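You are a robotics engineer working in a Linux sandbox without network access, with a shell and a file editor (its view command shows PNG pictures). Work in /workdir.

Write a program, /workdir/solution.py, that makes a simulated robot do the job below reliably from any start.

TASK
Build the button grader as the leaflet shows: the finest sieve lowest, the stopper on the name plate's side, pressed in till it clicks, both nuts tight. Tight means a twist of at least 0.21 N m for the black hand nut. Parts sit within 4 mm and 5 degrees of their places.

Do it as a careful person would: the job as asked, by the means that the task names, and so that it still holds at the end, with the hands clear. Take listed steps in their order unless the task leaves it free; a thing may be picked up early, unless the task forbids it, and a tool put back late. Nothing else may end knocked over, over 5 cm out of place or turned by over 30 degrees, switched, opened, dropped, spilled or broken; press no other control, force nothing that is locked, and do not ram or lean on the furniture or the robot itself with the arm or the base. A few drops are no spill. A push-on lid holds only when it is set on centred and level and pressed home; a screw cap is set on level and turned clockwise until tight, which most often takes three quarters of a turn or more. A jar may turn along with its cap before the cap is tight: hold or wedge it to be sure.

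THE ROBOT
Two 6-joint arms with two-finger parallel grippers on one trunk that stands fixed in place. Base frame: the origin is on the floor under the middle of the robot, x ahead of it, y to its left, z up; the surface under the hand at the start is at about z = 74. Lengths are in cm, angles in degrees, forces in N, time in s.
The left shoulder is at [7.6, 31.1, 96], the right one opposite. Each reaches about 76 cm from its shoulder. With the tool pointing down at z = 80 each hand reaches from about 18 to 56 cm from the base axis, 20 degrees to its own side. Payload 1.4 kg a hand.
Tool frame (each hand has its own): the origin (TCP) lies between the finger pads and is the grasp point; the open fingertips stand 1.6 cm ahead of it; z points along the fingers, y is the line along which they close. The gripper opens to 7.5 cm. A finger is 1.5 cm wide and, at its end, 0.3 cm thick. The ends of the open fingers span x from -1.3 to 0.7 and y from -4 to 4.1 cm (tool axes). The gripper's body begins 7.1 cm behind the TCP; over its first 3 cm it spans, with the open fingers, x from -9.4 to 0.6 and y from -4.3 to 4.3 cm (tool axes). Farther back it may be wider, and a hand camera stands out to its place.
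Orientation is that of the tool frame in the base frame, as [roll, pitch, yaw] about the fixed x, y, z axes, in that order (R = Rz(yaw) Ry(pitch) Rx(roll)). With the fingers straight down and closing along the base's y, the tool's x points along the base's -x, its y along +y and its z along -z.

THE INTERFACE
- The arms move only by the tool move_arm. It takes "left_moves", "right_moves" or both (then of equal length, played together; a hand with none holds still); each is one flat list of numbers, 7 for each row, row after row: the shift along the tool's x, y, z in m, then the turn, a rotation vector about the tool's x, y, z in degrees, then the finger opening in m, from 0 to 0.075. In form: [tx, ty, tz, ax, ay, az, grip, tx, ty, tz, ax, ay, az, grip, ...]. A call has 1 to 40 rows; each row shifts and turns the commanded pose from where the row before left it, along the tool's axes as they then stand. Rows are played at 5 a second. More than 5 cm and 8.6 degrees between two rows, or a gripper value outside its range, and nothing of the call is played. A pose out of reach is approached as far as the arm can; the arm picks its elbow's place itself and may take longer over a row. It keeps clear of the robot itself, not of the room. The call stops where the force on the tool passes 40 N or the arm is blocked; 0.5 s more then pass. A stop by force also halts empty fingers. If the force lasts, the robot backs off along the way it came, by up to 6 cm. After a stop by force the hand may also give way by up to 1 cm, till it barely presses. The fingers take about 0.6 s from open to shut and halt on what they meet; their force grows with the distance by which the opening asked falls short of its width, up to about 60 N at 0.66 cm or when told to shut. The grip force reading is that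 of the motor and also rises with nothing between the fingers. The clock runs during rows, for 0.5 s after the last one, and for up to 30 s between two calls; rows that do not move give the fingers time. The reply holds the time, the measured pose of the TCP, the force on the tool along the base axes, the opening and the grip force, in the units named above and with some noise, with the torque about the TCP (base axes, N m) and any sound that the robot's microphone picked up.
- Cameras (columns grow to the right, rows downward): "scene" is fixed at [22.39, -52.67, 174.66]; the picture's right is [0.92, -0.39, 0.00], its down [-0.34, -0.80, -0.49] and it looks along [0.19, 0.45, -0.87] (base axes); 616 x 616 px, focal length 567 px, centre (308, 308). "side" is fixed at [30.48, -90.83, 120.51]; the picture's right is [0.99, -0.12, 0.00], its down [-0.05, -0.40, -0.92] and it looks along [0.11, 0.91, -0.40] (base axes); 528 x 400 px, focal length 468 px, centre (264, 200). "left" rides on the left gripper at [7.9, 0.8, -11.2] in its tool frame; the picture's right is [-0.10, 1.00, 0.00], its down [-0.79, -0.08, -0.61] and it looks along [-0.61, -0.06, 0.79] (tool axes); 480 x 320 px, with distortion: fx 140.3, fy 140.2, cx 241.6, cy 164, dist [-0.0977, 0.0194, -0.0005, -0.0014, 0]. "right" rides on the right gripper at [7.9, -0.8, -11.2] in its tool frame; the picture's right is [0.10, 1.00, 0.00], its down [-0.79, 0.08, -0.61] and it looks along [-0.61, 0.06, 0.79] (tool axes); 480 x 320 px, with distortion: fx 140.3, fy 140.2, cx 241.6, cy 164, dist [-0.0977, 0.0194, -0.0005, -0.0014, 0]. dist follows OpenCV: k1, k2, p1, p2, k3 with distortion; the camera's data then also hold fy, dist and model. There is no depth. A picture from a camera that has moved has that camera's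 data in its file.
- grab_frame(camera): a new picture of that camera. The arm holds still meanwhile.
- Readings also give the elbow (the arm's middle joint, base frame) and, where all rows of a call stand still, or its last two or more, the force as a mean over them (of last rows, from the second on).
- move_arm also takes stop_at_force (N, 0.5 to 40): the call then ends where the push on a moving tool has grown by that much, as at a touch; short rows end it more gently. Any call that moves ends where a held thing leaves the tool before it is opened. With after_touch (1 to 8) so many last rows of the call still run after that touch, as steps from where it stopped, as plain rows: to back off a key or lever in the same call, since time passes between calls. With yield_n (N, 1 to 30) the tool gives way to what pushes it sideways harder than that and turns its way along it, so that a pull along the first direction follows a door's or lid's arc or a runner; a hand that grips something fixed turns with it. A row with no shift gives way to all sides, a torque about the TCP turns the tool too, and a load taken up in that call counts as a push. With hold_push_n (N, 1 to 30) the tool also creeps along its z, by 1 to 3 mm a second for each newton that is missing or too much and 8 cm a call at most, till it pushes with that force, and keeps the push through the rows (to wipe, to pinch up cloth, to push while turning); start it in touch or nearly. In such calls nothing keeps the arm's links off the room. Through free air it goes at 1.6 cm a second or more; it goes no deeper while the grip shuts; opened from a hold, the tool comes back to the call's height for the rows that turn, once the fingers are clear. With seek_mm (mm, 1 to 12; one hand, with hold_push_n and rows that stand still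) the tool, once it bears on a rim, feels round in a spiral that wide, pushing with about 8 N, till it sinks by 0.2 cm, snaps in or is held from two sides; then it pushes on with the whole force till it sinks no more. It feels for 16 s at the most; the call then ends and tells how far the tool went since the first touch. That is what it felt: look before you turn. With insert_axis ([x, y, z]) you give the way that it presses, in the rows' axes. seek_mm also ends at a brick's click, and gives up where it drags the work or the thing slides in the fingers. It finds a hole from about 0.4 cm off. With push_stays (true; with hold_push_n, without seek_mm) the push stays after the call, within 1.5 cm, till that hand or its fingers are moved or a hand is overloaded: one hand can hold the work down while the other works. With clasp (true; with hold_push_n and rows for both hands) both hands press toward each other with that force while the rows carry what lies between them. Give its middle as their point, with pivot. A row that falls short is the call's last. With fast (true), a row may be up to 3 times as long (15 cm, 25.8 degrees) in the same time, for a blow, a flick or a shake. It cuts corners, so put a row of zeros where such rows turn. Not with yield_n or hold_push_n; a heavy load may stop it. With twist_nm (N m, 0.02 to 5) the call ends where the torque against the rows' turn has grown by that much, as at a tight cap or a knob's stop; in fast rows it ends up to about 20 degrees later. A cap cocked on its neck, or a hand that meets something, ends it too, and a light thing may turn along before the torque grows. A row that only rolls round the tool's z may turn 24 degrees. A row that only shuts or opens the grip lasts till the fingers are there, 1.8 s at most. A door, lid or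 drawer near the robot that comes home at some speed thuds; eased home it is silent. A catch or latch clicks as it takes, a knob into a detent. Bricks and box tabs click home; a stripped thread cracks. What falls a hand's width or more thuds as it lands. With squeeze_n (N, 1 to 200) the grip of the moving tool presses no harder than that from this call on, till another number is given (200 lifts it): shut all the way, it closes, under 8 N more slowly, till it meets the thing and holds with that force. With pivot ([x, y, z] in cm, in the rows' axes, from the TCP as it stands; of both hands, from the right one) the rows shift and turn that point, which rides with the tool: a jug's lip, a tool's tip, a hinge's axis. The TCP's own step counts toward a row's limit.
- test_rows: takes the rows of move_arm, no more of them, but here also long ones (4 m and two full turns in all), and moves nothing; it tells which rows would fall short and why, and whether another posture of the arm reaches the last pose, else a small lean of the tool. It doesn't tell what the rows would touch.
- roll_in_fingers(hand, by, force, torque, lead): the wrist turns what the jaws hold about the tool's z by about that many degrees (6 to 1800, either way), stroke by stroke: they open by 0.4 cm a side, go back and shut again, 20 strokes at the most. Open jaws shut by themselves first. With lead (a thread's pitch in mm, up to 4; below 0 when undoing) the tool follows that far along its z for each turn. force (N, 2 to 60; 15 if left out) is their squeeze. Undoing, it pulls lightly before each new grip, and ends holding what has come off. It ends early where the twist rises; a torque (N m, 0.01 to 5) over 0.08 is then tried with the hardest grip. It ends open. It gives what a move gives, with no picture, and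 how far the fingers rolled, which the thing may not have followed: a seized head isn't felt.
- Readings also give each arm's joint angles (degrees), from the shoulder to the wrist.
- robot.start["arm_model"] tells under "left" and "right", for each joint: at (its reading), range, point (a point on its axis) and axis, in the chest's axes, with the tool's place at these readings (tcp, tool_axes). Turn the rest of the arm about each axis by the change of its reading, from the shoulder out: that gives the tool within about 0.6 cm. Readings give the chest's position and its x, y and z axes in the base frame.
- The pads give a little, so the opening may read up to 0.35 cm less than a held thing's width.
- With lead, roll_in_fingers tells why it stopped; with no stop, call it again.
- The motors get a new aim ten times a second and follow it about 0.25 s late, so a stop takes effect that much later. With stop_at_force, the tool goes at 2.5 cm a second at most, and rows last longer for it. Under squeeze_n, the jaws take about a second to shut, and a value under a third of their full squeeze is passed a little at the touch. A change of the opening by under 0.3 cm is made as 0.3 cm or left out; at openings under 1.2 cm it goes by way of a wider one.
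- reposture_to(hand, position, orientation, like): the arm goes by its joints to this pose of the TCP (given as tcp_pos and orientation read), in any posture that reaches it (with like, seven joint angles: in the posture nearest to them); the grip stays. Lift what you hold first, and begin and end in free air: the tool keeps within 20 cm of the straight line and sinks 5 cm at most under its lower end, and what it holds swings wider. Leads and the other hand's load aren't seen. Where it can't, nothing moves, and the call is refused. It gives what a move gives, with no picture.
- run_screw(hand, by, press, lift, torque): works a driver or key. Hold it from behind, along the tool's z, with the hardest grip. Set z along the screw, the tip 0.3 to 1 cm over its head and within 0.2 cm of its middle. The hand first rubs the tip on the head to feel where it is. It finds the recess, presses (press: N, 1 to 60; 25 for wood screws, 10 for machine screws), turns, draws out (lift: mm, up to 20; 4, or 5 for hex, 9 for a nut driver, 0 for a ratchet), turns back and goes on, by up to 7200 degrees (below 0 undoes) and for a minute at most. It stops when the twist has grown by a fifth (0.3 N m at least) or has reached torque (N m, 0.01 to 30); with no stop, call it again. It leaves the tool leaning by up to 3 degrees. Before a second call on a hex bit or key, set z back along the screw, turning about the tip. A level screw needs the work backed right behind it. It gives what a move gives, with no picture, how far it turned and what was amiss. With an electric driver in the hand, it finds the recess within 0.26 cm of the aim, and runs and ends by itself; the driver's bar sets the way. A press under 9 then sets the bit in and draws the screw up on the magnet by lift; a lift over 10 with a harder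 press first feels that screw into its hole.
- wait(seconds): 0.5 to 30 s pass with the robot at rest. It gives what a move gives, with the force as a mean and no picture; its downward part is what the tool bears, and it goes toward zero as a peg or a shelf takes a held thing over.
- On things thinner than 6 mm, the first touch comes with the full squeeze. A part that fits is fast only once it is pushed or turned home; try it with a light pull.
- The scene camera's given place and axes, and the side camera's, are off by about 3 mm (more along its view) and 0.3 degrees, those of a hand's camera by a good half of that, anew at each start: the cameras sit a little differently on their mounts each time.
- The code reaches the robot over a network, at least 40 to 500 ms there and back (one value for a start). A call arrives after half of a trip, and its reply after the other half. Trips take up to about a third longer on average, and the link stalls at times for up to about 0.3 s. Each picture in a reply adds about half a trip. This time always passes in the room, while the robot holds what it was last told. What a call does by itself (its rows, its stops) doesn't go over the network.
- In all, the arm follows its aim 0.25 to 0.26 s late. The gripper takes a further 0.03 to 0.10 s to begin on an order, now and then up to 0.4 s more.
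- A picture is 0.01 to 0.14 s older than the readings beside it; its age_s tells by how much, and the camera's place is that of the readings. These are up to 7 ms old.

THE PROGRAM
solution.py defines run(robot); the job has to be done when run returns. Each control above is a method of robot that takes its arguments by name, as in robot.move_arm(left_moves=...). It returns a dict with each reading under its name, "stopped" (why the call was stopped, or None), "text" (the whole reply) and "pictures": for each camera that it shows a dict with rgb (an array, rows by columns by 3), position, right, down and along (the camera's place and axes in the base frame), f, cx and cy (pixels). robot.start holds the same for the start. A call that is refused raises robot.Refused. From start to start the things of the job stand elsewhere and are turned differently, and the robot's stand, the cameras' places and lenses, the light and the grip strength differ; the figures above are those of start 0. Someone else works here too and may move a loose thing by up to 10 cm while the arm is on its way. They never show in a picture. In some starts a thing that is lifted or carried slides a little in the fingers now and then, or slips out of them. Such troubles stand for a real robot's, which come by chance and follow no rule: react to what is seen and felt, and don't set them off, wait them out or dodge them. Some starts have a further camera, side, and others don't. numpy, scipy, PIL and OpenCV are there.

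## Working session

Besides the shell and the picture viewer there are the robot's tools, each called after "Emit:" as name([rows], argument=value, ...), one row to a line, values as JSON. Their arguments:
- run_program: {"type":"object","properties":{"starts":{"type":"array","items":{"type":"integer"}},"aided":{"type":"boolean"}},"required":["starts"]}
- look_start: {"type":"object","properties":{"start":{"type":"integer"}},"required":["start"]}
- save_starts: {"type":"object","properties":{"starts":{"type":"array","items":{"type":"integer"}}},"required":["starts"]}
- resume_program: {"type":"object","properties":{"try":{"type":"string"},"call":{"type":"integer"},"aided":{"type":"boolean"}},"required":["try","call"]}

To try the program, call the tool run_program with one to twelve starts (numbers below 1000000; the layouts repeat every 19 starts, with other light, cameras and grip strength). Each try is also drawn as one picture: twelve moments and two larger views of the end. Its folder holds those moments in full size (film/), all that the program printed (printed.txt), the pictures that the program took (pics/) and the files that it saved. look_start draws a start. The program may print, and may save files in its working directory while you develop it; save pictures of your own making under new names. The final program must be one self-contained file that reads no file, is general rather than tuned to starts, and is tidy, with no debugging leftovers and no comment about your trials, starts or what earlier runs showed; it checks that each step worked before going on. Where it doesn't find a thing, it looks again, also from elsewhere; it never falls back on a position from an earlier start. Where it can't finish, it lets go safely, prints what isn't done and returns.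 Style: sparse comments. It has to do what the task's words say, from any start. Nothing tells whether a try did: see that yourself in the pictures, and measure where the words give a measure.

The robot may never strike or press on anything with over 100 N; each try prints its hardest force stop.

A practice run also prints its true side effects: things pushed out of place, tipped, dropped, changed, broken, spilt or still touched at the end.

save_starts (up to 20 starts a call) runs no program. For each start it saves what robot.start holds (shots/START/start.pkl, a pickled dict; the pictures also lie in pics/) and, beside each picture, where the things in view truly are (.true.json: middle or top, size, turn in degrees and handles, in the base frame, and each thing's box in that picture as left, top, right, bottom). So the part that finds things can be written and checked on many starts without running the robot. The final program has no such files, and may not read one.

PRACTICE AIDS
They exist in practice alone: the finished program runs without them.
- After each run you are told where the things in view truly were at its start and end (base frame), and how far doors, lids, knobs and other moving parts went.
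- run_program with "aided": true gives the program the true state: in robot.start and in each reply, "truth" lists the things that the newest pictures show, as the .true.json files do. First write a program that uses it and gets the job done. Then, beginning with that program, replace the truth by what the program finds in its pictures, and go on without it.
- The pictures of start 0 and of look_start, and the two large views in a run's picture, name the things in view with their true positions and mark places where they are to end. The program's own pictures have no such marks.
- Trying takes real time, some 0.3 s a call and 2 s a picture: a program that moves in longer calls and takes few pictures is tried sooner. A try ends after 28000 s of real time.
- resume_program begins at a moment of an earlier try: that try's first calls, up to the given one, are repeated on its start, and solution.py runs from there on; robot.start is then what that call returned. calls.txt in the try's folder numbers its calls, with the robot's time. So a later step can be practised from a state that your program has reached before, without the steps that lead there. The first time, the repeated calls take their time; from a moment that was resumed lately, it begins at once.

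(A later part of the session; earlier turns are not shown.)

```bash
cd /workdir && cat src/a_head.py src/b_kin.py src/c_model.py
```

```text
"""Builds the button grader: pan, five sieves, lid, stopper, cross bar, buffers and nuts."""
import collections
import copy
import functools
import itertools

import cv2
import numpy as np
from scipy import fft
from scipy.sparse.csgraph import dijkstra
from scipy.spatial import ConvexHull
from scipy.spatial.transform import Rotation

TABLE = 74.0
UP = np.array([0.0, 0.0, 1.0])
HANDS = ("left", "right")


class Trouble(Exception):
    """A step did not work out."""


# ---------------------------------------------------------------- poses (cm, degrees)

def rot(vector):
    return cv2.Rodrigues(np.radians(np.asarray(vector, float)))[0]


def rotvec(R):
    return Rotation.from_matrix(R).as_rotvec(degrees=True)


def pose(p=(0, 0, 0), R=None):
    T = np.eye(4)
    T[:3, 3] = p
    if R is not None:
        T[:3, :3] = R
    return T


def flat(x, y, z, yaw=0.0):
    return pose((x, y, z), rot((0, 0, yaw)))


def inv(T):
    return pose(-T[:3, :3].T @ T[:3, 3], T[:3, :3].T)


def apply(T, P):
    return np.asarray(P, float) @ T[:3, :3].T + T[:3, 3]


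def twist(x):
    return pose(x[:3], rot(x[3:]))


def untwist(T):
    return np.r_[T[:3, 3], rotvec(T[:3, :3])]


def shifted(T, d):
    return pose(d) @ T


def raised(T, height):
    return shifted(T, (0, 0, height))


def yaw_of(T):
    return np.degrees(np.arctan2(T[1, 0], T[0, 0]))


def lean_of(T):
    return np.degrees(np.arccos(np.clip(T[2, 2], -1, 1)))


def wrap(angle, period=360.0):
    return (angle + period / 2) % period - period / 2


def norm(v):
    return np.linalg.norm(v, axis=-1)


def unit(v):
    return v / np.maximum(norm(v), 1e-9)[..., None]


def tool_poses(c):
    """From x, y, z, heading, tilt and side lean: fingers down, the camera behind them, tips swung forward by tilt."""
    c = np.asarray(c, float)
    T = np.zeros(c.shape[:-1] + (4, 4)) + np.eye(4)
    R = Rotation.from_euler("ZYX", (c[..., 3:] * (1, -1, 1)).reshape(-1, 3), degrees=True).as_matrix()
    T[..., :3, :3], T[..., :3, 3] = R.reshape(c.shape[:-1] + (3, 3)) * (-1, 1, -1), c[..., :3]
    return T


def coordinates(T):
    angles = Rotation.from_matrix(T[..., :3, :3].reshape(-1, 3, 3) * (-1, 1, -1)).as_euler("ZYX", degrees=True)
    return np.concatenate([T[..., :3, 3], angles.reshape(T.shape[:-2] + (3,)) * (1, -1, 1)], -1)


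# ---------------------------------------------------------------- arm geometry

LINKS = ((0, 0, 0), (2, 0, 0), (0, 0, 26.4), (24.5, 0, 6), (7.4, 0, 0), (0, 0, 0))
AXES = (2, 1, 1, 1, 2, 0)
FLANGE = pose((16.63, 0, -4.4), np.array([[0, 0, 1.0], [0, 1, 0], [-1, 0, 0]]))
LOWEST = np.array([-100, -60, 30, -86, -80, -116.0])
HIGHEST = np.array([100, 105, 165, 86, 80, 116.0])
MASSES = ((1, (0, 0, 13), 1.2), (2, (12, 0, 5), 1.0), (3, (4, 0, 2), 0.45), (4, (2, 0, 0), 0.4), (5, (8, 0, -0.5), 0.7))


def link_frames(q):
    """Frames of the six links and the tool, from the shoulder, for any array of joint angles."""
    a = np.radians(q - np.array([0, 0, 90, 0, 0, 0]))
    T, frames = np.eye(4), []
    for j, (offset, axis) in enumerate(zip(LINKS, AXES)):
        M = np.zeros(a.shape[:-1] + (4, 4)) + pose(offset)
        u, v = (axis + 1) % 3, (axis + 2) % 3
        M[..., u, u] = M[..., v, v] = np.cos(a[..., j])
        M[..., v, u] = np.sin(a[..., j])
        M[..., u, v] = -M[..., v, u]
        T = T @ M
        frames.append(T)
    return frames + [T @ FLANGE]


def joint_angles(T):
    """Inverse of link_frames; a pose out of reach gives a straight elbow."""
    F = T @ inv(FLANGE)
    w = F[..., :3, 3]
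    turn = np.arctan2(w[..., 1], w[..., 0])
    c, s = np.cos(turn)[..., None], np.sin(turn)[..., None]
    out, across, up = c * F[..., 0, :3] + s * F[..., 1, :3], c * F[..., 1, :3] - s * F[..., 0, :3], F[..., 2, :3]
    pitch = np.arctan2(-up[..., 0], out[..., 0])
    r = norm(w[..., :2]) - 2 - 7.4 * np.cos(pitch)
    h = w[..., 2] + 7.4 * np.sin(pitch)
    upper, fore = 26.4, np.hypot(24.5, 6)
    bend = np.arccos(np.clip((r * r + h * h - upper ** 2 - fore ** 2) / (2 * upper * fore), -1, 1))
    shoulder = np.arctan2(r, h) - np.arctan2(fore * np.sin(bend), upper + fore * np.cos(bend))
    elbow = bend + np.arctan2(6, 24.5)
    return np.degrees(np.stack([turn, shoulder, elbow, pitch + np.pi / 2 - shoulder - elbow,
                                np.arcsin(np.clip(across[..., 0], -1, 1)),
                                np.arctan2(-across[..., 2], across[..., 1])], -1))


def gravity_torques(q):
    frames = link_frames(q)
    torque = np.zeros(q.shape)
    for link, centre, mass in MASSES:
        P = frames[link][..., :3, :] @ np.r_[centre, 1]
        for j in range(1, min(link, 4) + 1):
            lever, axis = P - frames[j][..., :3, 3], frames[j][..., :3, AXES[j]]
            torque[..., j] += 0.0981 * mass * (lever[..., 0] * axis[..., 1] - lever[..., 1] * axis[..., 0])
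    return torque


# ---------------------------------------------------------------- shapes of the things

# Lightness, redness and blueness against the table's: of a top face, then of a side face.
PAINTS = dict(
    table=(0, 0, 0, 0, 0, 0), white=(0.18, -0.08, 0.25, -0.26, -0.05, 0.17),
    red=(-0.52, 0.72, -0.32, -1.05, 0.9, -0.5), yellow=(-0.13, 0.09, -0.85, -0.92, 0.17, -1.4),
    green=(-0.51, -0.55, 0.09, -1.05, -0.66, 0.03), blue=(-0.46, -0.36, 1.05, -1.06, -0.47, 1.25),
    black=(-0.85, -0.06, 0.24, -1.4, -0.04, 0.17), mesh=(-0.3, -0.07, 0.23, -0.6, -0.04, 0.1),
    floor=(-0.4, -0.1, 0.29, -0.6, -0.05, 0.15), walnut=(-0.7, 0.25, -0.24, -1.12, 0.26, -0.38),
    pine=(-0.17, 0.12, -0.29, -0.5, 0.13, -0.33), handle=(-0.63, 0.3, -0.4, -1.2, 0.34, -0.6),
    frame=(-0.25, -0.06, 0.27, -0.7, 0.03, 0.1), rod=(-0.3, -0.05, 0.17, -0.48, 0.04, -0.02),
    bar=(0.1, -0.1, 0.32, -0.29, -0.02, 0.08), hole=(-0.7, -0.03, 0.1, -0.7, -0.03, 0.1),
    rubber=(-0.25, -0.09, 0.29, -0.68, -0.03, 0.1), orange=(-0.39, 0.64, -0.7, -0.97, 0.7, -0.95),
    brass=(-0.3, 0.08, -0.55, -0.7, 0.15, -0.8), plate=(-0.3, 0.02, -0.03, -0.3, 0.02, -0.03),
    nut=(-0.85, -0.02, 0.05, -1.3, -0.02, 0.08), robot=(-1.0, -0.05, 0.2, -1.2, -0.05, 0.2))
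PAINT = {name: k for k, name in enumerate(PAINTS)}
TOP_TONE, SIDE_TONE = np.split(np.array(list(PAINTS.values())), 2, 1)
SHINY = np.isin(list(PAINTS), ("mesh", "frame", "rod", "bar", "hole", "brass", "plate"))
TONE_SPREAD = np.c_[0.27 + 0.15 * SHINY, (0.05, 0.07) + 0.25 * np.abs(TOP_TONE[:, 1:]) + (0.03, 0.1) * np.abs(TOP_TONE[:, :1])]

TRAYS = ("white", "red", "yellow", "green", "blue", "black")
KIT = dict(dict.fromkeys(TRAYS[1:] + ("base", "white", "lid", "bar", "stopper"), 1), nut=2, buffer=2)
ROD_X, ROD_SHOULDER, ROD_TOP = 9.2, 21.5, 24.7
PITCH, DECK, HOLE_Y = 2.5, 3.2, -3.0


def box(x, y, heights, paint, at=(0, 0)):
    return np.array([[-x, -y], [x, -y], [x, y], [-x, y]], float) + at, heights, paint


def disc(r, heights, paint, at=(0, 0)):
    a = np.arange(24) * np.pi / 12
    return np.c_[np.cos(a), np.sin(a)] * r * 1.005 + at, heights, paint


def walls(heights, paint):
    return [box(5.69, 0.4, heights, paint, (0, s * 5.29)) for s in (1, -1)] + \
           [box(0.4, 5.69, heights, paint, (s * 5.29, 0)) for s in (1, -1)]


class Shape:
    """Convex solids for casting rays, and points along their edges."""

    def __init__(self, prisms=(), hulls=()):
        self.solids, corners, edges = [], [], []
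        for outline, (low, high), paint in prisms:
            following = np.roll(outline, -1, 0)
            along = unit(following - outline)
            normal = np.c_[along[:, 1], -along[:, 0], 0 * along[:, 0]]
            offsets = np.r_[(normal[:, :2] * outline).sum(1), high, -low]
            self.solids.append((np.vstack([normal, UP, -UP]), offsets, PAINT[paint]))
            for j, (a, b) in enumerate(zip(outline, following)):
                corners += [(*a, low), (*a, high)]
                edges.append((np.r_[a, high], np.r_[b, high], normal[j], UP))
                if high - low > 0.05:
                    edges.append((np.r_[a, low], np.r_[b, low], normal[j], -UP))
                    edges.append((np.r_[a, low], np.r_[a, high], normal[j], normal[j - 1]))
        for points in hulls:
            planes = np.unique(ConvexHull(points).equations.round(4), axis=0)
            self.solids.append((planes[:, :3], -planes[:, 3], PAINT["robot"]))
            corners += list(points)
        rows = []
        for a, b, one, other in edges:
            count = int(np.ceil(norm(b - a) / 0.3))
            rows += [np.r_[a + (b - a) * (j + 0.5) / count, (b - a) / count, one, other] for j in range(count)]
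        self.points, self.steps, self.face_a, self.face_b = np.split(np.reshape(rows, (-1, 12)), 4, 1)
        self.rank = np.arange(len(rows)) * 0.618034 % 1
        self.low, self.high = np.min(corners, 0), np.max(corners, 0)
        self.middle = (self.low + self.high) / 2
        self.radius = norm(corners - self.middle).max()


def make_shapes():
    rods = [disc(r, heights, paint, (s * ROD_X, 0)) for s in (1, -1) for r, heights, paint in (
        (1.03, (DECK, 3.67), "frame"), (0.68, (DECK, ROD_SHOULDER), "rod"), (0.38, (ROD_SHOULDER, ROD_TOP), "rod"))]
    parts = {kind: walls((0.5, 3.0), kind) + [box(4.89, 4.89, (0, 0.85), "floor" if kind == "white" else "mesh")]
             for kind in TRAYS}
    parts.update(
        base=[box(11.47, 6.97, (0.35, DECK), "walnut"), box(5.55, 0.01, (0.76, 2.77), "plate", (0, -6.98))]
        + walls((DECK, 3.8), "frame") + rods,
        lid=[box(5.7, 5.7, (0.5, 1.35), "pine"), box(2.95, 1.04, (1.35, 3.0), "handle"),
             disc(1.2, (1.35, 1.36), "hole", (0, HOLE_Y))],
        bar=[box(10.79, 1.09, (0, 1.2), "bar")] + [disc(0.45, (1.2, 1.21), "hole", (s * ROD_X, 0)) for s in (1, -1)],
        buffer=[disc(1.08, (0, 1.0), "rubber"), disc(0.45, (1.0, 1.01), "hole")],
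        nut=[disc(1.46, (0.6, 1.6), "nut"), disc(0.78, (1.6, 1.61), "brass"), disc(0.38, (1.6, 1.62), "nut")],
        stopper=[disc(1.48, (0.8, 2.02), "orange"), disc(1.07, (0, 0.8), "orange")])
    return {kind: Shape(prisms) for kind, prisms in parts.items()}


SHAPES = make_shapes()

# Upright blocks that stand for the things as obstacles: x, half length, half width, rounding, bottom, top.
BLOCKS = dict({kind: [(0, 5.7, 5.7, 0, 0, 3.0)] for kind in TRAYS},
              base=[(0, 11.5, 7, 0, 0, 3.8)] + [(s * ROD_X, 0, 0, r, 0, top) for s in (1, -1)
                                                for r, top in ((0.7, ROD_SHOULDER), (0.4, ROD_TOP))],
              lid=[(0, 5.7, 5.7, 0, 0, 1.4), (0, 3, 1.05, 0, 0, 3.1)], bar=[(0, 10.8, 1.1, 0, 0, 1.2)],
              handle=[(0, 3, 1.05, 0, 0, 3.1)],
              buffer=[(0, 0, 0, 1.1, 0, 1.0)], nut=[(0, 0, 0, 1.5, 0, 1.6)], stopper=[(0, 0, 0, 1.5, 0, 2.2)])


@functools.lru_cache(None)
def gripper_shape(width):
    finger = ((0.8, -0.1, 1.7), (-1.4, -0.1, 1.7), (0.8, 0.4, 1.7), (-1.4, 0.4, 1.7), (0.9, -0.1, -7), (0.9, 2.4, -7),
              (0.9, 2.2, -5.2), (-9.4, -0.1, -5), (-9.4, 1.5, -5), (-9.4, -0.1, -7), (-9.4, 2, -7))
    return Shape(hulls=[[(x, s * (width / 2 + y), z) for x, y, z in finger] for s in (1, -1)] + [
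        list(itertools.product((0.9, -9.4), (-4.6, 4.6), (-6.2, -10))),
        list(itertools.product((-1.2, -7.6), (-3.2, 3.2), (-10, -25)))])


class Body:
    """A frame that hangs on another one, or on the room."""
    size = 6

    def __init__(self, T=None, parent=None, kind=None, shape=None):
        self.T = np.eye(4) if T is None else T
        self.parent, self.kind, self.shape = parent, kind, SHAPES.get(kind, shape)

    @property
    def W(self):
        return self.T if self.parent is None else self.parent.W @ self.T

    def chain(self):
        return [self] + (self.parent.chain() if self.parent else [])

    def motion(self):
        """Velocity at the room's origin and spin (radians) for a unit of each unknown."""
        W = self.W
        axes, spins = W[:3, :3].T, np.radians(W[:3, :3].T)
        return np.block([[axes, 0 * axes], [np.cross(W[:3, 3], spins), spins]]).T

    def nudge(self, x):
        self.T = self.T @ twist(x)


class Linkage(Body):
    """The joints of an arm: they stand off their readings and sag under weight."""
    size = 12

    def __init__(self, shoulder):
        super().__init__(parent=shoulder)
        self.error, self.q = np.r_[np.zeros(6), 0, 0.045, 0.048, 0.2, 0.93, 0], None

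    def true_angles(self, q):
        return q + self.error[:6] + self.error[6:] * gravity_torques(q)

    def read_angles(self, true):
        return true - self.error[:6] - self.error[6:] * gravity_torques(true - self.error[:6])

    def set(self, q):
        self.q = q
        self.frames = link_frames(self.true_angles(q))
        self.T = self.frames[-1]

    def motion(self):
        frames = self.parent.W @ np.array(self.frames[:6])
        spins = np.radians(frames[np.arange(6), :3, AXES])
        joints = np.c_[np.cross(frames[:, :3, 3], spins), spins].T
        return np.c_[joints, joints * gravity_torques(self.q)]

    def nudge(self, x):
        self.error = self.error + x
        self.set(self.q)
```

```bash
cd /workdir && cat src/d_vision.py src/e_find.py
```

```text
# ---------------------------------------------------------------- fitting shapes to pictures

OPPONENT = np.array([[1 / 3, 1 / 3, 1 / 3], [1.2, -1.2, 0], [-0.75, -0.75, 1.5]])


def tones(rgb):
    """Lightness, redness and blueness, in which a change of light is only a shift."""
    return np.log(np.maximum(rgb, 0) + 12.0) @ OPPONENT.T


def shade(paint, slope):
    return SIDE_TONE[paint] + (TOP_TONE - SIDE_TONE)[paint] * np.clip(slope, 0, 1)[..., None]


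def likeness(tone, paint, slope=1.0):
    return np.exp(-0.5 * (((tone - shade(paint, np.asarray(slope))) / TONE_SPREAD[paint]) ** 2).sum(-1))


def camera_pose(picture):
    u, _, vt = np.linalg.svd(np.c_[picture["right"], picture["down"], picture["along"]])
    return pose(picture["position"], u @ vt)


class View:
    def __init__(self, picture, camera):
        self.camera, self.light = camera, np.zeros(3)
        self.rgb = np.asarray(picture["rgb"], np.float32)
        self.focal = np.array([picture["f"], picture.get("fy", picture["f"])])
        self.centre = np.array([picture["cx"], picture["cy"]]) - 0.5
        self.dist = np.asarray(picture.get("dist", np.zeros(5)), float)

    def lens(self, Q):
        x = np.clip(Q[..., :2] / np.maximum(Q[..., 2:], 1e-3), -9, 9)
        a, b, k = x[..., :1], x[..., 1:], self.dist
        r = a * a + b * b
        skew = np.concatenate([2 * k[2] * a * b + k[3] * (r + 2 * a * a), k[2] * (r + 2 * b * b) + 2 * k[3] * a * b], -1)
        return (x * (1 + k[0] * r + k[1] * r * r + k[4] * r ** 3) + skew) * self.focal + self.centre

    def project(self, P):
        return self.lens(apply(inv(self.camera.W), P))

    def inside(self, uv):
        return ((uv > 3) & (uv < np.array(self.rgb.shape[1::-1]) - 4)).all(-1)

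    def pixels(self, uv):
        uv = uv.astype(np.float32)
        return cv2.remap(self.rgb, uv[..., 0], uv[..., 1], cv2.INTER_CUBIC, borderMode=cv2.BORDER_REPLICATE)

    def sample(self, P):
        """The tones at a grid of points in the room, and which of them lie in the picture."""
        Q = apply(inv(self.camera.W), P)
        uv = self.lens(Q)
        return tones(self.pixels(uv)) - self.light, self.inside(uv) & (Q[..., 2] > 1.5)

    def bare_table(self, P, scene):
        eye = self.camera.W[:3, 3]
        return cast(eye, unit(P.reshape(-1, 3) - eye), scene)[1].reshape(P.shape[:-1]) == PAINT["table"]

    def measure_light(self, scene):
        self.light = np.zeros(3)
        P = grid(np.arange(33.0, 63), np.arange(-48.0, 56), TABLE)
        tone, shown = self.sample(P)
        tone = tone[shown & self.bare_table(P, scene)]
        self.light = np.median(tone, 0) if len(tone) > 30 else np.median(tones(self.rgb[:100]), (0, 1))

    def prefers(self, scene, other, body):
        """By how much the colours round a body agree better with one scene than with another, and on how many pixels."""
        eye, middle, s = self.camera.W[:3, 3], apply(body.W, body.shape.middle), np.linspace(-1, 1, 60)
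        P = middle + grid(s, s, 0) @ np.linalg.svd((middle - eye)[None])[2][::-1] * body.shape.radius
        tone, shown = self.sample(P)
        rays = unit(P[shown] - eye)
        (_, paint, slope), (_, paint2, slope2) = cast(eye, rays, scene), cast(eye, rays, other)
        gain = (likeness(tone[shown], paint, slope) - likeness(tone[shown], paint2, slope2))[paint != paint2]
        area = (self.focal[0] * body.shape.radius / 30 / norm(middle - eye)) ** 2
        return np.array([gain.sum(), len(gain)]) * area


def grid(xs, ys, z):
    return np.stack(np.broadcast_arrays(xs[:, None], ys[None], float(z)), -1)


def cast(eye, rays, scene):
    """Distance, paint and upward slope of the face that each ray meets first."""
    depth = np.where(rays[:, 2] < -1e-3, (TABLE - eye[2]) / np.minimum(rays[:, 2], -1e-3), 1e4)
    paint, slope = np.zeros(len(rays), int), np.ones(len(rays))
    for body in scene:
        W, shape = body.W, body.shape
        origin, local = apply(inv(W), eye), rays @ W[:3, :3]
        middle = shape.middle - origin
        near = np.flatnonzero(middle @ middle - (local @ middle) ** 2 < shape.radius ** 2)
        for normals, offsets, own in shape.solids if len(near) else ():
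            rate = local[near] @ normals.T + 1e-12
            crossing = (offsets - normals @ origin) / rate
            entries = np.where(rate < 0, crossing, -1e9)
            entry = entries.max(1)
            hit = (entry > 0) & (entry < depth[near]) & (entry < np.where(rate > 0, crossing, 1e9).min(1))
            k = near[hit]
            depth[k], paint[k], slope[k] = entry[hit], own, normals[entries[hit].argmax(1)] @ W[2, :3]
    return depth, paint, slope


class Edges:
    """Points on the edges of bodies that a view should show, and the like edges near them in its picture."""

    def __init__(self, view, bodies, scene, reach):
        self.view, self.bodies = view, bodies
        lens = view.camera.W
        eye, found = lens[:3, 3], []
        for k, body in enumerate(bodies):
            shape, W = body.shape, body.W
            sight = apply(inv(W), eye) - shape.points
            a, b = (sight * shape.face_a).sum(1) > 0, (sight * shape.face_b).sum(1) > 0
            chosen = np.flatnonzero((a != b) | (a & b & ((shape.face_a * shape.face_b).sum(1) < 0.5)))
            local, step = shape.points[chosen], shape.steps[chosen] @ W[:3, :3].T
            P = apply(W, local)
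            uv = view.project(P)
            run = view.project(P + 0.1 * step) - uv
            keep = view.inside(uv) & ((P - eye) @ lens[:3, 2] > 1.5) & (shape.rank[chosen] < norm(run) * 4)
            found.append(np.c_[np.full(len(P), k), local, P, step, uv, unit(run)[:, ::-1] * (-1, 1)][keep])
        owner, local, P, step, uv, across = np.split(np.vstack(found), (1, 4, 7, 10, 12), 1)
        side = unit(np.cross(P - eye, step))
        scale = ((view.project(P + 0.01 * side) - uv) * across).sum(1) / 0.01 + 1e-9
        half = 0.5 * side / scale[:, None]
        depth, paint, slope = (x.reshape(2, -1) for x in cast(eye, unit(np.vstack([P - half, P + half]) - eye), scene))
        expected = shade(paint, slope)
        contrast, rod = expected[1] - expected[0], (paint == PAINT["rod"]).sum(0) == 1
        keep = (depth.min(0) > norm(P - eye) - 0.25 - 3 / np.abs(scale)) & ((norm(contrast) > 0.12) | rod) \
            & (paint != PAINT["robot"]).all(0)
        self.owner, self.local, self.uv, self.across = owner[keep, 0].astype(int), local[keep], uv[keep], across[keep]
        self.match = np.zeros(keep.sum())
        if keep.any():
            self.search(contrast[keep], paint[:, keep], rod[keep], reach)

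    def search(self, contrast, paint, rod, reach):
        s = np.arange(-reach - 2, reach + 2.01, 0.5)
        across = self.across[:, None]
        line, along = self.uv[:, None] + s[:, None] * across, across[..., ::-1] * (1, -1)
        profile = sum(self.view.pixels(line + k * along) for k in (-0.8, 0, 0.8)) / 3
        steep, tone, s = norm(profile[:, 4:-2] - profile[:, 2:-4]), tones(profile), s[4:-4]
        weight = np.where(SHINY[paint].any(0)[:, None, None], (0.3, 1, 1), 1.0)
        seen, wanted = (tone[:, 7:-1] - tone[:, 1:-7]) * weight, contrast[:, None] * weight
        agreement = (unit(seen) * unit(wanted)).sum(-1)
        in_shadow = np.where((paint[0] == paint[1])[:, None], -0.7 * agreement, -1)
        like = np.clip((np.maximum(agreement, in_shadow) - 0.35) / 0.45, 0, 1) \
            * np.clip((norm(seen) / (norm(wanted) + 1e-6) - 0.12) / 0.33, 0, 1)
        before, here, after = steep[:, :-2], steep[:, 1:-1], steep[:, 2:]
        quality = np.where(rod[:, None], 0.6, like) * np.clip((here - 3) / 12, 0, 1) * ((here > before) & (here >= after))
        offset = s + 0.25 * np.clip((before - after) / np.minimum(before - 2 * here + after, -1e-6), -1, 1)
        best = np.argsort(-quality * (1 - 0.3 * np.abs(s) / reach), 1)[:, :3]
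        self.offset, self.quality = np.take_along_axis(offset, best, 1), np.take_along_axis(quality, best, 1)

    def equations(self, spread):
        """For each body: normal equations for its motion against the camera."""
        if not len(self.owner):
            return
        W = np.array([body.W for body in self.bodies])[self.owner]
        P = np.einsum("nij,nj->ni", W[:, :3, :3], self.local) + W[:, :3, 3]
        uv = self.view.project(P[:, None] + 0.01 * np.eye(4)[:, 1:])
        x = ((uv - self.uv[:, None]) * self.across[:, None]).sum(-1)
        gradient, error = (x[:, 1:] - x[:, :1]) / 0.01, x[:, :1] - self.offset
        belief = self.quality * np.exp(-0.5 * (error / spread) ** 2)
        weight = self.quality * belief / (belief.sum(1, keepdims=True) + 0.25) / (1.6 * spread) ** 2
        self.match = (np.minimum(2 * self.quality, 1) * np.exp(-0.5 * error ** 2)).max(1)
        rows = np.c_[gradient, np.cross(P, gradient)]
        for k in np.unique(self.owner):
            own = self.owner == k
            yield self.bodies[k], rows[own].T @ (rows * weight.sum(1)[:, None])[own], rows[own].T @ (weight * error).sum(1)[own]

    def support(self, body):
        """How many edge points of the body should show, and how many of them do."""
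        own = self.owner == self.bodies.index(body)
        return np.array([own.sum(), self.match[own].sum()])


class Belief:
    """A Kalman filter over the places of all things and the errors of arms and cameras."""

    def __init__(self):
        self.slots, self.cov = {}, np.zeros((0, 0))

    def reset(self, body, sigma):
        if body not in self.slots:
            self.slots[body] = slice(len(self.cov), len(self.cov) + body.size)
            self.cov = np.pad(self.cov, (0, body.size))
        self.loosen(body, sigma, 0.0)

    def loosen(self, body, sigma, keep=1.0, about=None):
        """Adds doubt along and about the body's axes, or those of another body."""
        k, ways = self.slots[body], np.diag(sigma)
        if about:
            ways = np.linalg.solve(body.motion(), about.motion()) @ ways
        self.cov[k] *= keep
        self.cov[:, k] *= keep
        self.cov[k, k] += ways @ ways.T

    def coupling(self, body, other, motions):
        J = np.zeros((6, len(self.cov)))
        for sign, chain in ((1, body.chain()), (-1, other.chain() if other else ())):
            for link in chain:
                if link in self.slots:
                    if link not in motions:
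                        motions[link] = link.motion()
                    J[:, self.slots[link]] += sign * motions[link]
        return J

    def doubt(self, body, other=None):
        """Standard deviations of a body's pose against another, in its own axes."""
        J = np.linalg.solve(body.motion(), self.coupling(body, other, {}))
        return np.sqrt(np.abs(np.diag(J @ self.cov @ J.T)))

    def shift(self, x):
        for body, k in self.slots.items():
            if np.abs(x[k]).max() > 1e-9:
                body.nudge(x[k])

    def fit(self, views, bodies, scene, reaches):
        """Moves everything till the edges of the bodies lie on those in the pictures; returns their support."""
        n = len(self.cov)
        moved, eye, slack = np.zeros(n), np.eye(n), np.diag(np.square([0.015] * 3 + [0.1] * 3))
        for reach in reaches:
            edges = [Edges(view, bodies, scene, reach) for view in views]
            for spread in np.geomspace(0.7 * reach, max(0.2 * reach, 0.5), 4):
                H, g, motions = np.zeros((n, n)), np.zeros(n), {}
                for seen in edges:
                    for body, A, b in seen.equations(spread):
                        J = self.coupling(body, seen.view.camera, motions)
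                        wanted, got = seen.support(body)
                        trust = 1.0 if reach > reaches[-1] else np.clip(got / wanted / 0.2 - 1, 0, 1)
                        soften = trust * np.linalg.inv(np.eye(6) + A @ motions[body] @ slack @ motions[body].T)
                        H, g = H + J.T @ soften @ A @ J, g + J.T @ soften @ b
                total = self.cov @ np.linalg.solve(eye + H @ self.cov, H @ moved - g)
                self.shift(total - moved)
                moved = total
        cov = np.linalg.solve(eye + self.cov @ H, self.cov)
        self.cov, self.edges = (cov + cov.T) / 2, edges
        return {body: sum(seen.support(body) for seen in edges) for body in bodies}


# ---------------------------------------------------------------- finding things

# Height of the top face, its paints, and the turn after which it looks the same.
LOOKS = dict({kind: (3.0, (kind,), 90) for kind in TRAYS}, white=(3.0, ("white", "floor"), 90),
             base=(3.3, ("walnut", "frame"), 180), lid=(1.8, ("pine", "handle"), 180), bar=(1.2, ("bar",), 180),
             stopper=(2.1, ("orange",), 1), nut=(1.6, ("nut",), 1), buffer=(1.0, ("rubber",), 1))


@functools.lru_cache(None)
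def stencils(kind, yaw, cell):
    """Seen from above: the weights of each paint of a thing, then of the table round it."""
    n = int((norm(SHAPES[kind].high[:2]) + 1.5) / cell)
    P, eye = grid(np.arange(-n, n + 1) * cell, np.arange(-n, n + 1) * cell, TABLE), np.array([0, 0, 3e3])
    paint = cast(eye, unit(P.reshape(-1, 3) - eye), [Body(flat(0, 0, TABLE, yaw), kind=kind)])[1].reshape(P.shape[:2])
    away = cv2.distanceTransform((paint == 0).astype(np.uint8), cv2.DIST_L2, 3) * cell
    masks = [paint == PAINT[name] for name in LOOKS[kind][1]] + [(away > 0.35) & (away < 1.25)]
    return np.float32([mask[::-1, ::-1] / mask.sum() for mask in masks])


def candidates(view, kind, others, count, level=TABLE):
    """Places where the colours of a picture are most like those of a kind of thing, best first."""
    height, paints, period = LOOKS[kind]
    cell = 0.45 if SHAPES[kind].radius > 3 else 0.3
    P = grid(np.arange(10, 92, cell), np.arange(-62, 82, cell), level + height)
    tone, shown = view.sample(P)
    size = [fft.next_fast_len(n + 64, True) for n in shown.shape]
    maps = fft.rfft2(np.float32([likeness(tone, PAINT[name]) * shown for name in paints + ("table",)]).round(3), size)
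    best, turn = np.zeros(shown.shape), np.zeros(shown.shape)
    for yaw in range(0, period, 6 if kind == "bar" else 10):
        weights = stencils(kind, yaw, cell)
        n = weights.shape[1] // 2
        *fills, margin = fft.irfft2(maps * fft.rfft2(weights, size), size)[:, n:n + P.shape[0], n:n + P.shape[1]]
        score = fills[0] * (0.5 + fills[-1] if len(fills) > 1 else 1) * (0.15 + margin)
        best, turn = np.maximum(best, score), np.where(score > best, yaw, turn)
    for body in others:
        best[(np.abs(apply(inv(body.W), P)[..., :2]) < body.shape.high[:2] + 0.5).all(-1)] = 0
    found = []
    while len(found) < count and best.max() > 0.06:
        k = np.unravel_index(best.argmax(), best.shape)
        found.append((best[k], flat(*P[k][:2], level, turn[k])))
        best[norm(P - P[k]) < 1 + SHAPES[kind].high[1]] = 0
    return found
```

```bash
cd /workdir && cat src/f_arm.py src/g_world.py
```

```text
# ---------------------------------------------------------------- an arm with soft, sticking joints

STICKING = np.array([0.42, 0.65, 0.5, 0.38, 0.35, 0.36])
JITTER = np.array([0.1, 0.18, 0.24, 0.2, 0.14, 0.12])
JOINT_SETS = np.array(list(itertools.product((0, 1), repeat=6)))
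STIFFNESS = np.radians([80, 80, 80, 10, 10, 10])
BACKLASH = 0.18
WEIGHTS = dict(dict.fromkeys(TRAYS, 1.2), lid=1.0, bar=1.2)
WOBBLE = np.array([0.08] * 3 + [0.15] * 3)
STRIDE = np.array([2.6, 2.6, 2.2, 6.5, 5.0, 5.0])
ARM_BALLS = [(1, (0, 0, 20), 4.5), (2, (0, 0, 0), 5.0), (2, (3, 0, 3), 4.7)] + [(2, (x, 0, 6), 4.2) for x in range(6, 23, 3)] \
    + [(2, (24.5, 0, 6), 4.8), (3, (3.7, 0, 0), 4.2), (3, (4, 0, 3.5), 4.2), (3, (7.4, 0, 3.5), 4.2), (4, (0, 0, 0), 4.2)]


@functools.lru_cache(None)
def tool_balls(width):
    """Balls (x, y, z, radius) that fill the gripper and its camera."""
    balls = [(-4.4, 0, z, 3.4) for z in (-12, -15)] + [(0.5, 0, -12.5, 1.6), (3, 0, -13, 1.5), (5.5, 0, -13, 1.5)]
    balls += [(8.5, y, -12, 1.7) for y in (-0.8, 0.8)]
    balls += [(x, y, -8.5, 1.5) for x in (-8.1, -5.6, -3.2, -0.7) for y in (-2.9, -1, 1, 2.9)]
    for z, r in ((1.35, 0.25), (0.3, 0.35), (-1, 0.5), (-2.4, 0.7), (-4, 0.95), (-5.8, 1.15)):
        far = max(-1.3 - 1.2 * (1.6 - z), -9.4) + r
        balls += [(x, s * (width / 2 + r), z, r) for x in np.linspace(far, 0.7 - r, 2 + int(-far / 2)) for s in (1, -1)]
    return np.array(balls)


def read_pose(reply, name):
    return pose(reply[name + "_tcp_pos"], Rotation.from_euler("xyz", reply[name + "_orientation"], degrees=True).as_matrix())


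class Arm:
    def __init__(self, name, belief, start):
        self.name, self.belief, self.side = name, belief, 1 if name == "left" else -1
        self.origin = pose(np.round(start["chest position"]) + (6, 30 * self.side, 0))
        self.shoulder = Body(self.origin @ twist(np.array([0, 0, 0, 0, -0.8, 0])))
        self.linkage = Linkage(self.shoulder)
        self.hand = Body(parent=self.linkage)
        self.command = read_pose(start, name)
        self.camera = Body(inv(self.command) @ camera_pose(start["pictures"][name]), self.hand)
        belief.reset(self.shoulder, (1.2, 0.4, 0.3, 0.3, 0.6, 0.3))
        belief.reset(self.linkage, (0.4, 0.5, 0.7, 3, 2, 3, 0, 0.03, 0.03, 0.2, 0.4, 0))
        belief.reset(self.hand, WOBBLE)
        belief.reset(self.camera, [0.17] * 3 + [0.2] * 3)
        self.linkage.set(joint_angles(inv(self.origin) @ self.command))
        self.pushing, self.grip, self.last_grip, self.held, self.failed = np.zeros(6), 7.5, 7.5, None, []
        self.forget()
        self.read(start)

    def read(self, reply, route=()):
        """Takes in a reply; the first joint's link trails its motor by a backlash."""
        before = self.linkage.q
        q = joint_angles(inv(self.origin) @ read_pose(reply, self.name))
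        turn = before[0]
        if len(route):
            turn = route[-1][0]
        q[0] = np.clip(turn, q[0] - BACKLASH, q[0] + BACKLASH)
        keep = np.exp(-norm(q - before) / 25 - 0.1 * (len(route) > 0))
        self.hand.T = twist(keep * untwist(self.hand.T))
        self.belief.loosen(self.hand, WOBBLE * np.sqrt(1 - keep ** 2), keep)
        self.linkage.set(q)
        self.width, self.torque = reply[self.name + "_gripper_width"], np.array(reply[self.name + "_torque"])
        self.hand.shape = gripper_shape(round(self.width, 1))

    @property
    def place(self):
        return coordinates(self.hand.W)

    @property
    def lag(self):
        """How far the joints stand behind their command."""
        return joint_angles(inv(self.origin) @ self.command) - self.linkage.q

    def rough_angles(self, T):
        return joint_angles(inv(self.shoulder.W) @ T @ inv(self.hand.T))

    def angles(self, T):
        """The joint readings at which the tool is truly at T."""
        return self.linkage.read_angles(self.rough_angles(T))

    def jacobian(self, point):
        """Shift of a point that rides on the tool, and turn, for a degree of each joint."""
        motion = self.linkage.motion()[:, :6]
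        return np.vstack([motion[:3] + np.cross(motion[3:].T, point).T, np.degrees(motion[3:])])

    def lead_for(self, q, force):
        """By how much the command must lead each joint for the tool to bear its load and push with this force."""
        frames = np.array(link_frames(q))
        axes, points = frames[np.arange(6), :3, AXES], frames[:6, :3, 3]
        moments = np.cross(frames[6, :3, 3] - points, force)
        if self.held:
            moments += np.cross(apply(frames[6], self.held.T[:3, 3]) - points, WEIGHTS.get(self.held.kind, 0.15) * UP)
        return (axes * moments).sum(1) / 100 / STIFFNESS

    def trim(self, T, weights):
        """Joint angles that come near T by moving only the joints that gain more than they jitter, and the error now."""
        J = self.jacobian((self.held or self.hand).W[:3, 3]) * np.array(weights)[:, None]
        error = J @ (self.angles(T) - self.linkage.q)
        some = J * JOINT_SETS[:, None]
        steps = np.linalg.solve(some.transpose(0, 2, 1) @ some + 5e-4 * np.eye(6), (error @ some)[..., None])[..., 0]
        cost = norm(steps @ J.T - error) ** 2 + 5e-4 * norm(steps) ** 2 + JOINT_SETS @ (norm(J.T) * JITTER) ** 2
        return self.linkage.q + steps[cost.argmin()], norm(error)

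    def frames(self, q):
        return [self.shoulder.W @ frame for frame in link_frames(self.linkage.true_angles(q))]

    def balls(self, q, width, load=None):
        frames, tool = self.frames(q), tool_balls(round(width, 1))
        if load is not None:
            tool = np.vstack([tool, np.c_[load, np.zeros(len(load))]])
        links = np.stack([frames[k][..., :3, :] @ np.r_[centre, 1] for k, centre, _ in ARM_BALLS], -2)
        hand = np.einsum("...ij,nj->...ni", frames[-1][..., :3, :3], tool[:, :3]) + frames[-1][..., None, :3, 3]
        return np.concatenate([links, hand], -2), np.r_[[ball[2] for ball in ARM_BALLS], tool[:, 3]]

    def route(self, places, pace=1.0):
        """Joint angles, row by row, along straight legs through the places."""
        here, route = self.place, []
        for there in places:
            count = int(1.3 * norm((there - here) / STRIDE) / pace) + 1
            s = np.arange(1, count + 1) / count
            s -= 0.1 * np.sin(2 * np.pi * s) * (count > 3)
            route += list(self.angles(tool_poses(here + s[:, None] * (there - here))))
            here = there
        return route

    def rows(self, route, force):
        """Rows whose command leads each joint by as much as it sticks; a joint that is to stay is not led."""
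        rows = [[0] * 6 + [self.grip / 100]] * 2 * (self.grip != self.last_grip)
        last, self.pushing, self.last_grip = self.linkage.q, np.zeros(6), self.grip
        for q in route:
            self.pushing = np.clip(self.pushing + (q - last) / 0.12, -1, 1)
            self.force += unit(force - self.force) * min(norm(force - self.force), 3.0)
            aim = q + self.lead[:, 0] + self.pushing * self.lead[:, 1] + self.lead_for(q, self.force)
            target, last = self.origin @ link_frames(np.clip(aim, LOWEST - 1.5, HIGHEST + 1.5))[-1], q
            step = untwist(inv(self.command) @ target)
            for left in range(int(max(norm(step[:3]) / 4.5, norm(step[3:]) / 8)) + 1, 0, -1):
                step = untwist(inv(self.command) @ target) / left
                rows.append([*step[:3] / 100, *step[3:], self.grip / 100])
                self.command = self.command @ twist(step)
        return rows

    def forget(self):
        """The lead that each joint needs has a steady part and one against the way it moves."""
        self.lead, self.lead_cov, self.force = np.c_[np.zeros(6), STICKING], np.zeros((6, 2, 2)), np.zeros(3)
        self.unsettle(3, 0.7)

    def unsettle(self, steady, sticking=0.0):
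        self.lead_cov += np.diag([steady, sticking]) ** 2 * JITTER[:, None, None] ** 2

    def learn(self, before):
        """After a move through free air: a Kalman step on the leads."""
        moved = self.linkage.q - before
        self.unsettle(min(0.3 + 0.05 * norm(moved), 2.5), min(0.08 + 0.01 * norm(moved), 0.5))
        way = np.where(np.abs(self.pushing) > 0.95, self.pushing * (moved * self.pushing > -0.05),
                       np.sign(moved) * (np.abs(moved) > 0.25) * (norm(moved) < 3))
        shown = np.c_[np.abs(way), way]
        link = np.einsum("jab,jb->ja", self.lead_cov, shown)
        gain = link / ((link * shown).sum(1) + JITTER ** 2)[:, None]
        surprise = self.lag - self.lead_for(self.linkage.q, self.force) - (self.lead * shown).sum(1)
        self.lead += gain * np.clip(surprise, -1.5, 1.5)[:, None]
        self.lead_cov -= gain[:, :, None] * link[:, None]
        self.lead = np.c_[np.clip(self.lead[:, 0], -2.5, 2.5), np.clip(self.lead[:, 1], 0.5 * STICKING, 1.7 * STICKING)]


# ---------------------------------------------------------------- the room as the robot knows it

FLAT = np.array([1, 1, 0.02, 0.1, 0.1, 3])
WIDE, NARROW = (20, 12, 7, 4, 2.5), (8, 4, 2.5)
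MAP_X, MAP_Y = np.arange(0.0, 100), np.arange(-70.0, 90)


class World:
    def __init__(self, robot):
        self.robot, self.belief, self.things, self.views = robot, Belief(), [], []
        self.arms = {name: Arm(name, self.belief, robot.start) for name in HANDS}
        self.cameras = {name: arm.camera for name, arm in self.arms.items()}
        for name, picture in robot.start["pictures"].items():
            if name not in self.cameras:
                self.cameras[name] = Body(camera_pose(picture))
                self.belief.reset(self.cameras[name], (0.4, 0.4, 0.7, 0.35, 0.35, 0.35))
        self.table = self.tall = None

    @property
    def scene(self):
        return self.things + [arm.hand for arm in self.arms.values()]

    @property
    def standing(self):
        return [thing for thing in self.things if thing.parent is None or thing.parent.kind == "base"]

    def all(self, kind):
        return [thing for thing in self.things if thing.kind == kind]

    def other(self, arm):
        return self.arms["left" if arm.name == "right" else "right"]

    def hang(self, thing, parent, W, sigma):
        thing.parent, thing.T = parent, W if parent is None else inv(parent.W) @ W
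        self.belief.reset(thing, sigma)

    def look(self, *names):
        """Takes pictures and fits all known things to them; returns the views and each thing's support."""
        views = [View(self.robot.grab_frame(camera=name)["pictures"][name], self.cameras[name]) for name in names]
        support = {}
        if self.things:
            doubt = max(self.belief.doubt(view.camera, self.things[0])[3:].max() for view in views)
            support = self.belief.fit(views, self.things, self.scene, WIDE if doubt > 1.2 else NARROW)
        for name, view in zip(names, views):
            view.measure_light(self.scene)
            self.views.append((name, view, {arm: (arm.linkage.q, arm.hand.shape) for arm in self.arms.values()}))
        del self.views[:-20]
        return views, support

    def recall(self, count):
        """The last views, placed by what is now known of the arms, each with the grippers as they then stood."""
        recalled = []
        for name, view, postures in self.views[-count:]:
            hands = {arm.name: Body(arm.frames(q)[-1], shape=shape) for arm, (q, shape) in postures.items()}
            view = copy.copy(view)
            view.camera = Body(hands[name].W @ self.cameras[name].T if name in hands else self.cameras[name].W)
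            recalled.append((view, list(hands.values())))
        return recalled

    def judge(self, thing, views, still):
        """Fits a proposed thing to the views; the score is over 1 where edges and colours both agree."""
        own, edges, colours = Belief(), np.zeros(2), np.zeros(2)
        own.reset(thing, 2 * FLAT * (1, 1, 1, 1, 1, 2 * (thing.shape.radius > 3)))
        for k, (view, hands) in enumerate(views):
            own.loosen(thing, 0.15 * FLAT)
            edges += own.fit([view], [thing], still + hands + [thing], (4, 2.5) if k else (10, 6, 4, 2.5))[thing]
            colours += view.prefers(still + hands + [thing], still + hands, thing)
        return min(edges[1] / (edges[0] + 8) / 0.45, colours[0] / (colours[1] + 10) / 0.2)

    def has_rival(self, thing):
        """Whether the last view shows the thing better at another place."""
        views, still = self.recall(1), [other for other in self.standing if other is not thing]
        proposals = [thing.W] + [W for _, W in candidates(views[0][0], thing.kind, still, 2)]
        own, *rivals = [Body(W, kind=thing.kind) for W in proposals]
        score = self.judge(own, views, still)
        return any(self.judge(rival, views, still) > max(score + 0.1, 1) and 0.6 < norm((rival.W - own.W)[:3, 3]) < 14
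                   for rival in rivals if norm((rival.W - own.W)[:3, 3]) < 14)

    def turn_round(self, thing, views):
        """Settles which way round the name plate or the lid's hole is."""
        turned = Body(thing.W @ flat(0, 0, 0, 180), kind=thing.kind)
        still = [other for other in self.standing if other is not thing]
        gain, pixels = sum(view.prefers(still + hands + [turned], still + hands + [thing], thing) for view, hands in views)
        if gain > 0:
            self.hang(thing, None, turned.W, 0.2 * FLAT)
        return abs(gain) / (pixels + 10)

    def search(self, kinds, count):
        """Looks for the missing things of these kinds in the last views."""
        views = self.recall(count)
        for kind in kinds:
            if len(self.all(kind)) == KIT[kind]:
                continue
            still = self.standing
            proposals = [(score, k, W) for k, (view, _) in enumerate(views) for score, W in candidates(view, kind, still, 3)]
            tried = []
            for _, k, W in sorted(proposals, key=lambda entry: -entry[0]):
                if len(tried) < 8 and all(norm(W[:3, 3] - thing.W[:3, 3]) > 2 or score < 1 for score, thing in tried):
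                    thing = Body(W, kind=kind)
                    near = sorted(views, key=lambda entry: blur(entry[0], W) * (entry is not views[k]))[:4]
                    tried.append((self.judge(thing, near, still), thing))
                    if sum(score > 1.5 for score, _ in tried) == KIT[kind] - len(self.all(kind)):
                        break
            for score, thing in sorted(tried, key=lambda entry: -entry[0]):
                apart = all(norm(thing.W[:3, 3] - twin.W[:3, 3]) > 2 for twin in self.all(kind))
                if score > 1 and apart and len(self.all(kind)) < KIT[kind]:
                    self.things.append(thing)
                    self.belief.reset(thing, FLAT * (1, 1, 1, 1, 1, thing.shape.radius > 3))
                    if kind in ("base", "lid"):
                        self.turn_round(thing, views)

    def map_table(self):
        """Where the bare table is, and how far each spot is from tall things behind the work."""
        P = grid(MAP_X, MAP_Y, TABLE)
        yes, no = np.zeros((2,) + P.shape[:2])
        for view, hands in self.recall(len(self.views)):
            tone, shown = view.sample(P)
            weight = shown * view.bare_table(P, self.things + hands) / norm(P - view.camera.W[:3, 3]) ** 2
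            like = likeness(tone * (0.7, 1, 1), PAINT["table"]) > 0.25
            yes, no = yes + weight * like, no + weight * ~like
        table = yes > 0.6 * no
        for thing in self.things:
            table |= (np.abs(apply(inv(thing.W), P)[..., :2]) < thing.shape.high[:2] + 0.5).all(-1)
        foreign = cv2.morphologyEx(np.uint8(~table), cv2.MORPH_OPEN, np.ones((6, 6)))
        self.table = cv2.distanceTransform(1 - foreign, cv2.DIST_L2, 5) - 1
        self.tall = cv2.distanceTransform(1 - foreign * (P[..., 0] > 50), cv2.DIST_L2, 5) - 0.5


def blur(view, W):
    """Centimetres to a pixel at a place; huge where the view does not hold it."""
    Q = apply(inv(view.camera.W), W[:3, 3])
    return norm(Q) / view.focal[0] if Q[2] > 2 and view.inside(view.lens(Q)) else 1e3


def lookup(chart, P):
    i, j = (np.clip(np.round(P[..., k] - axis[0]).astype(int), 0, len(axis) - 1) for k, axis in enumerate((MAP_X, MAP_Y)))
    return chart[i, j]
```

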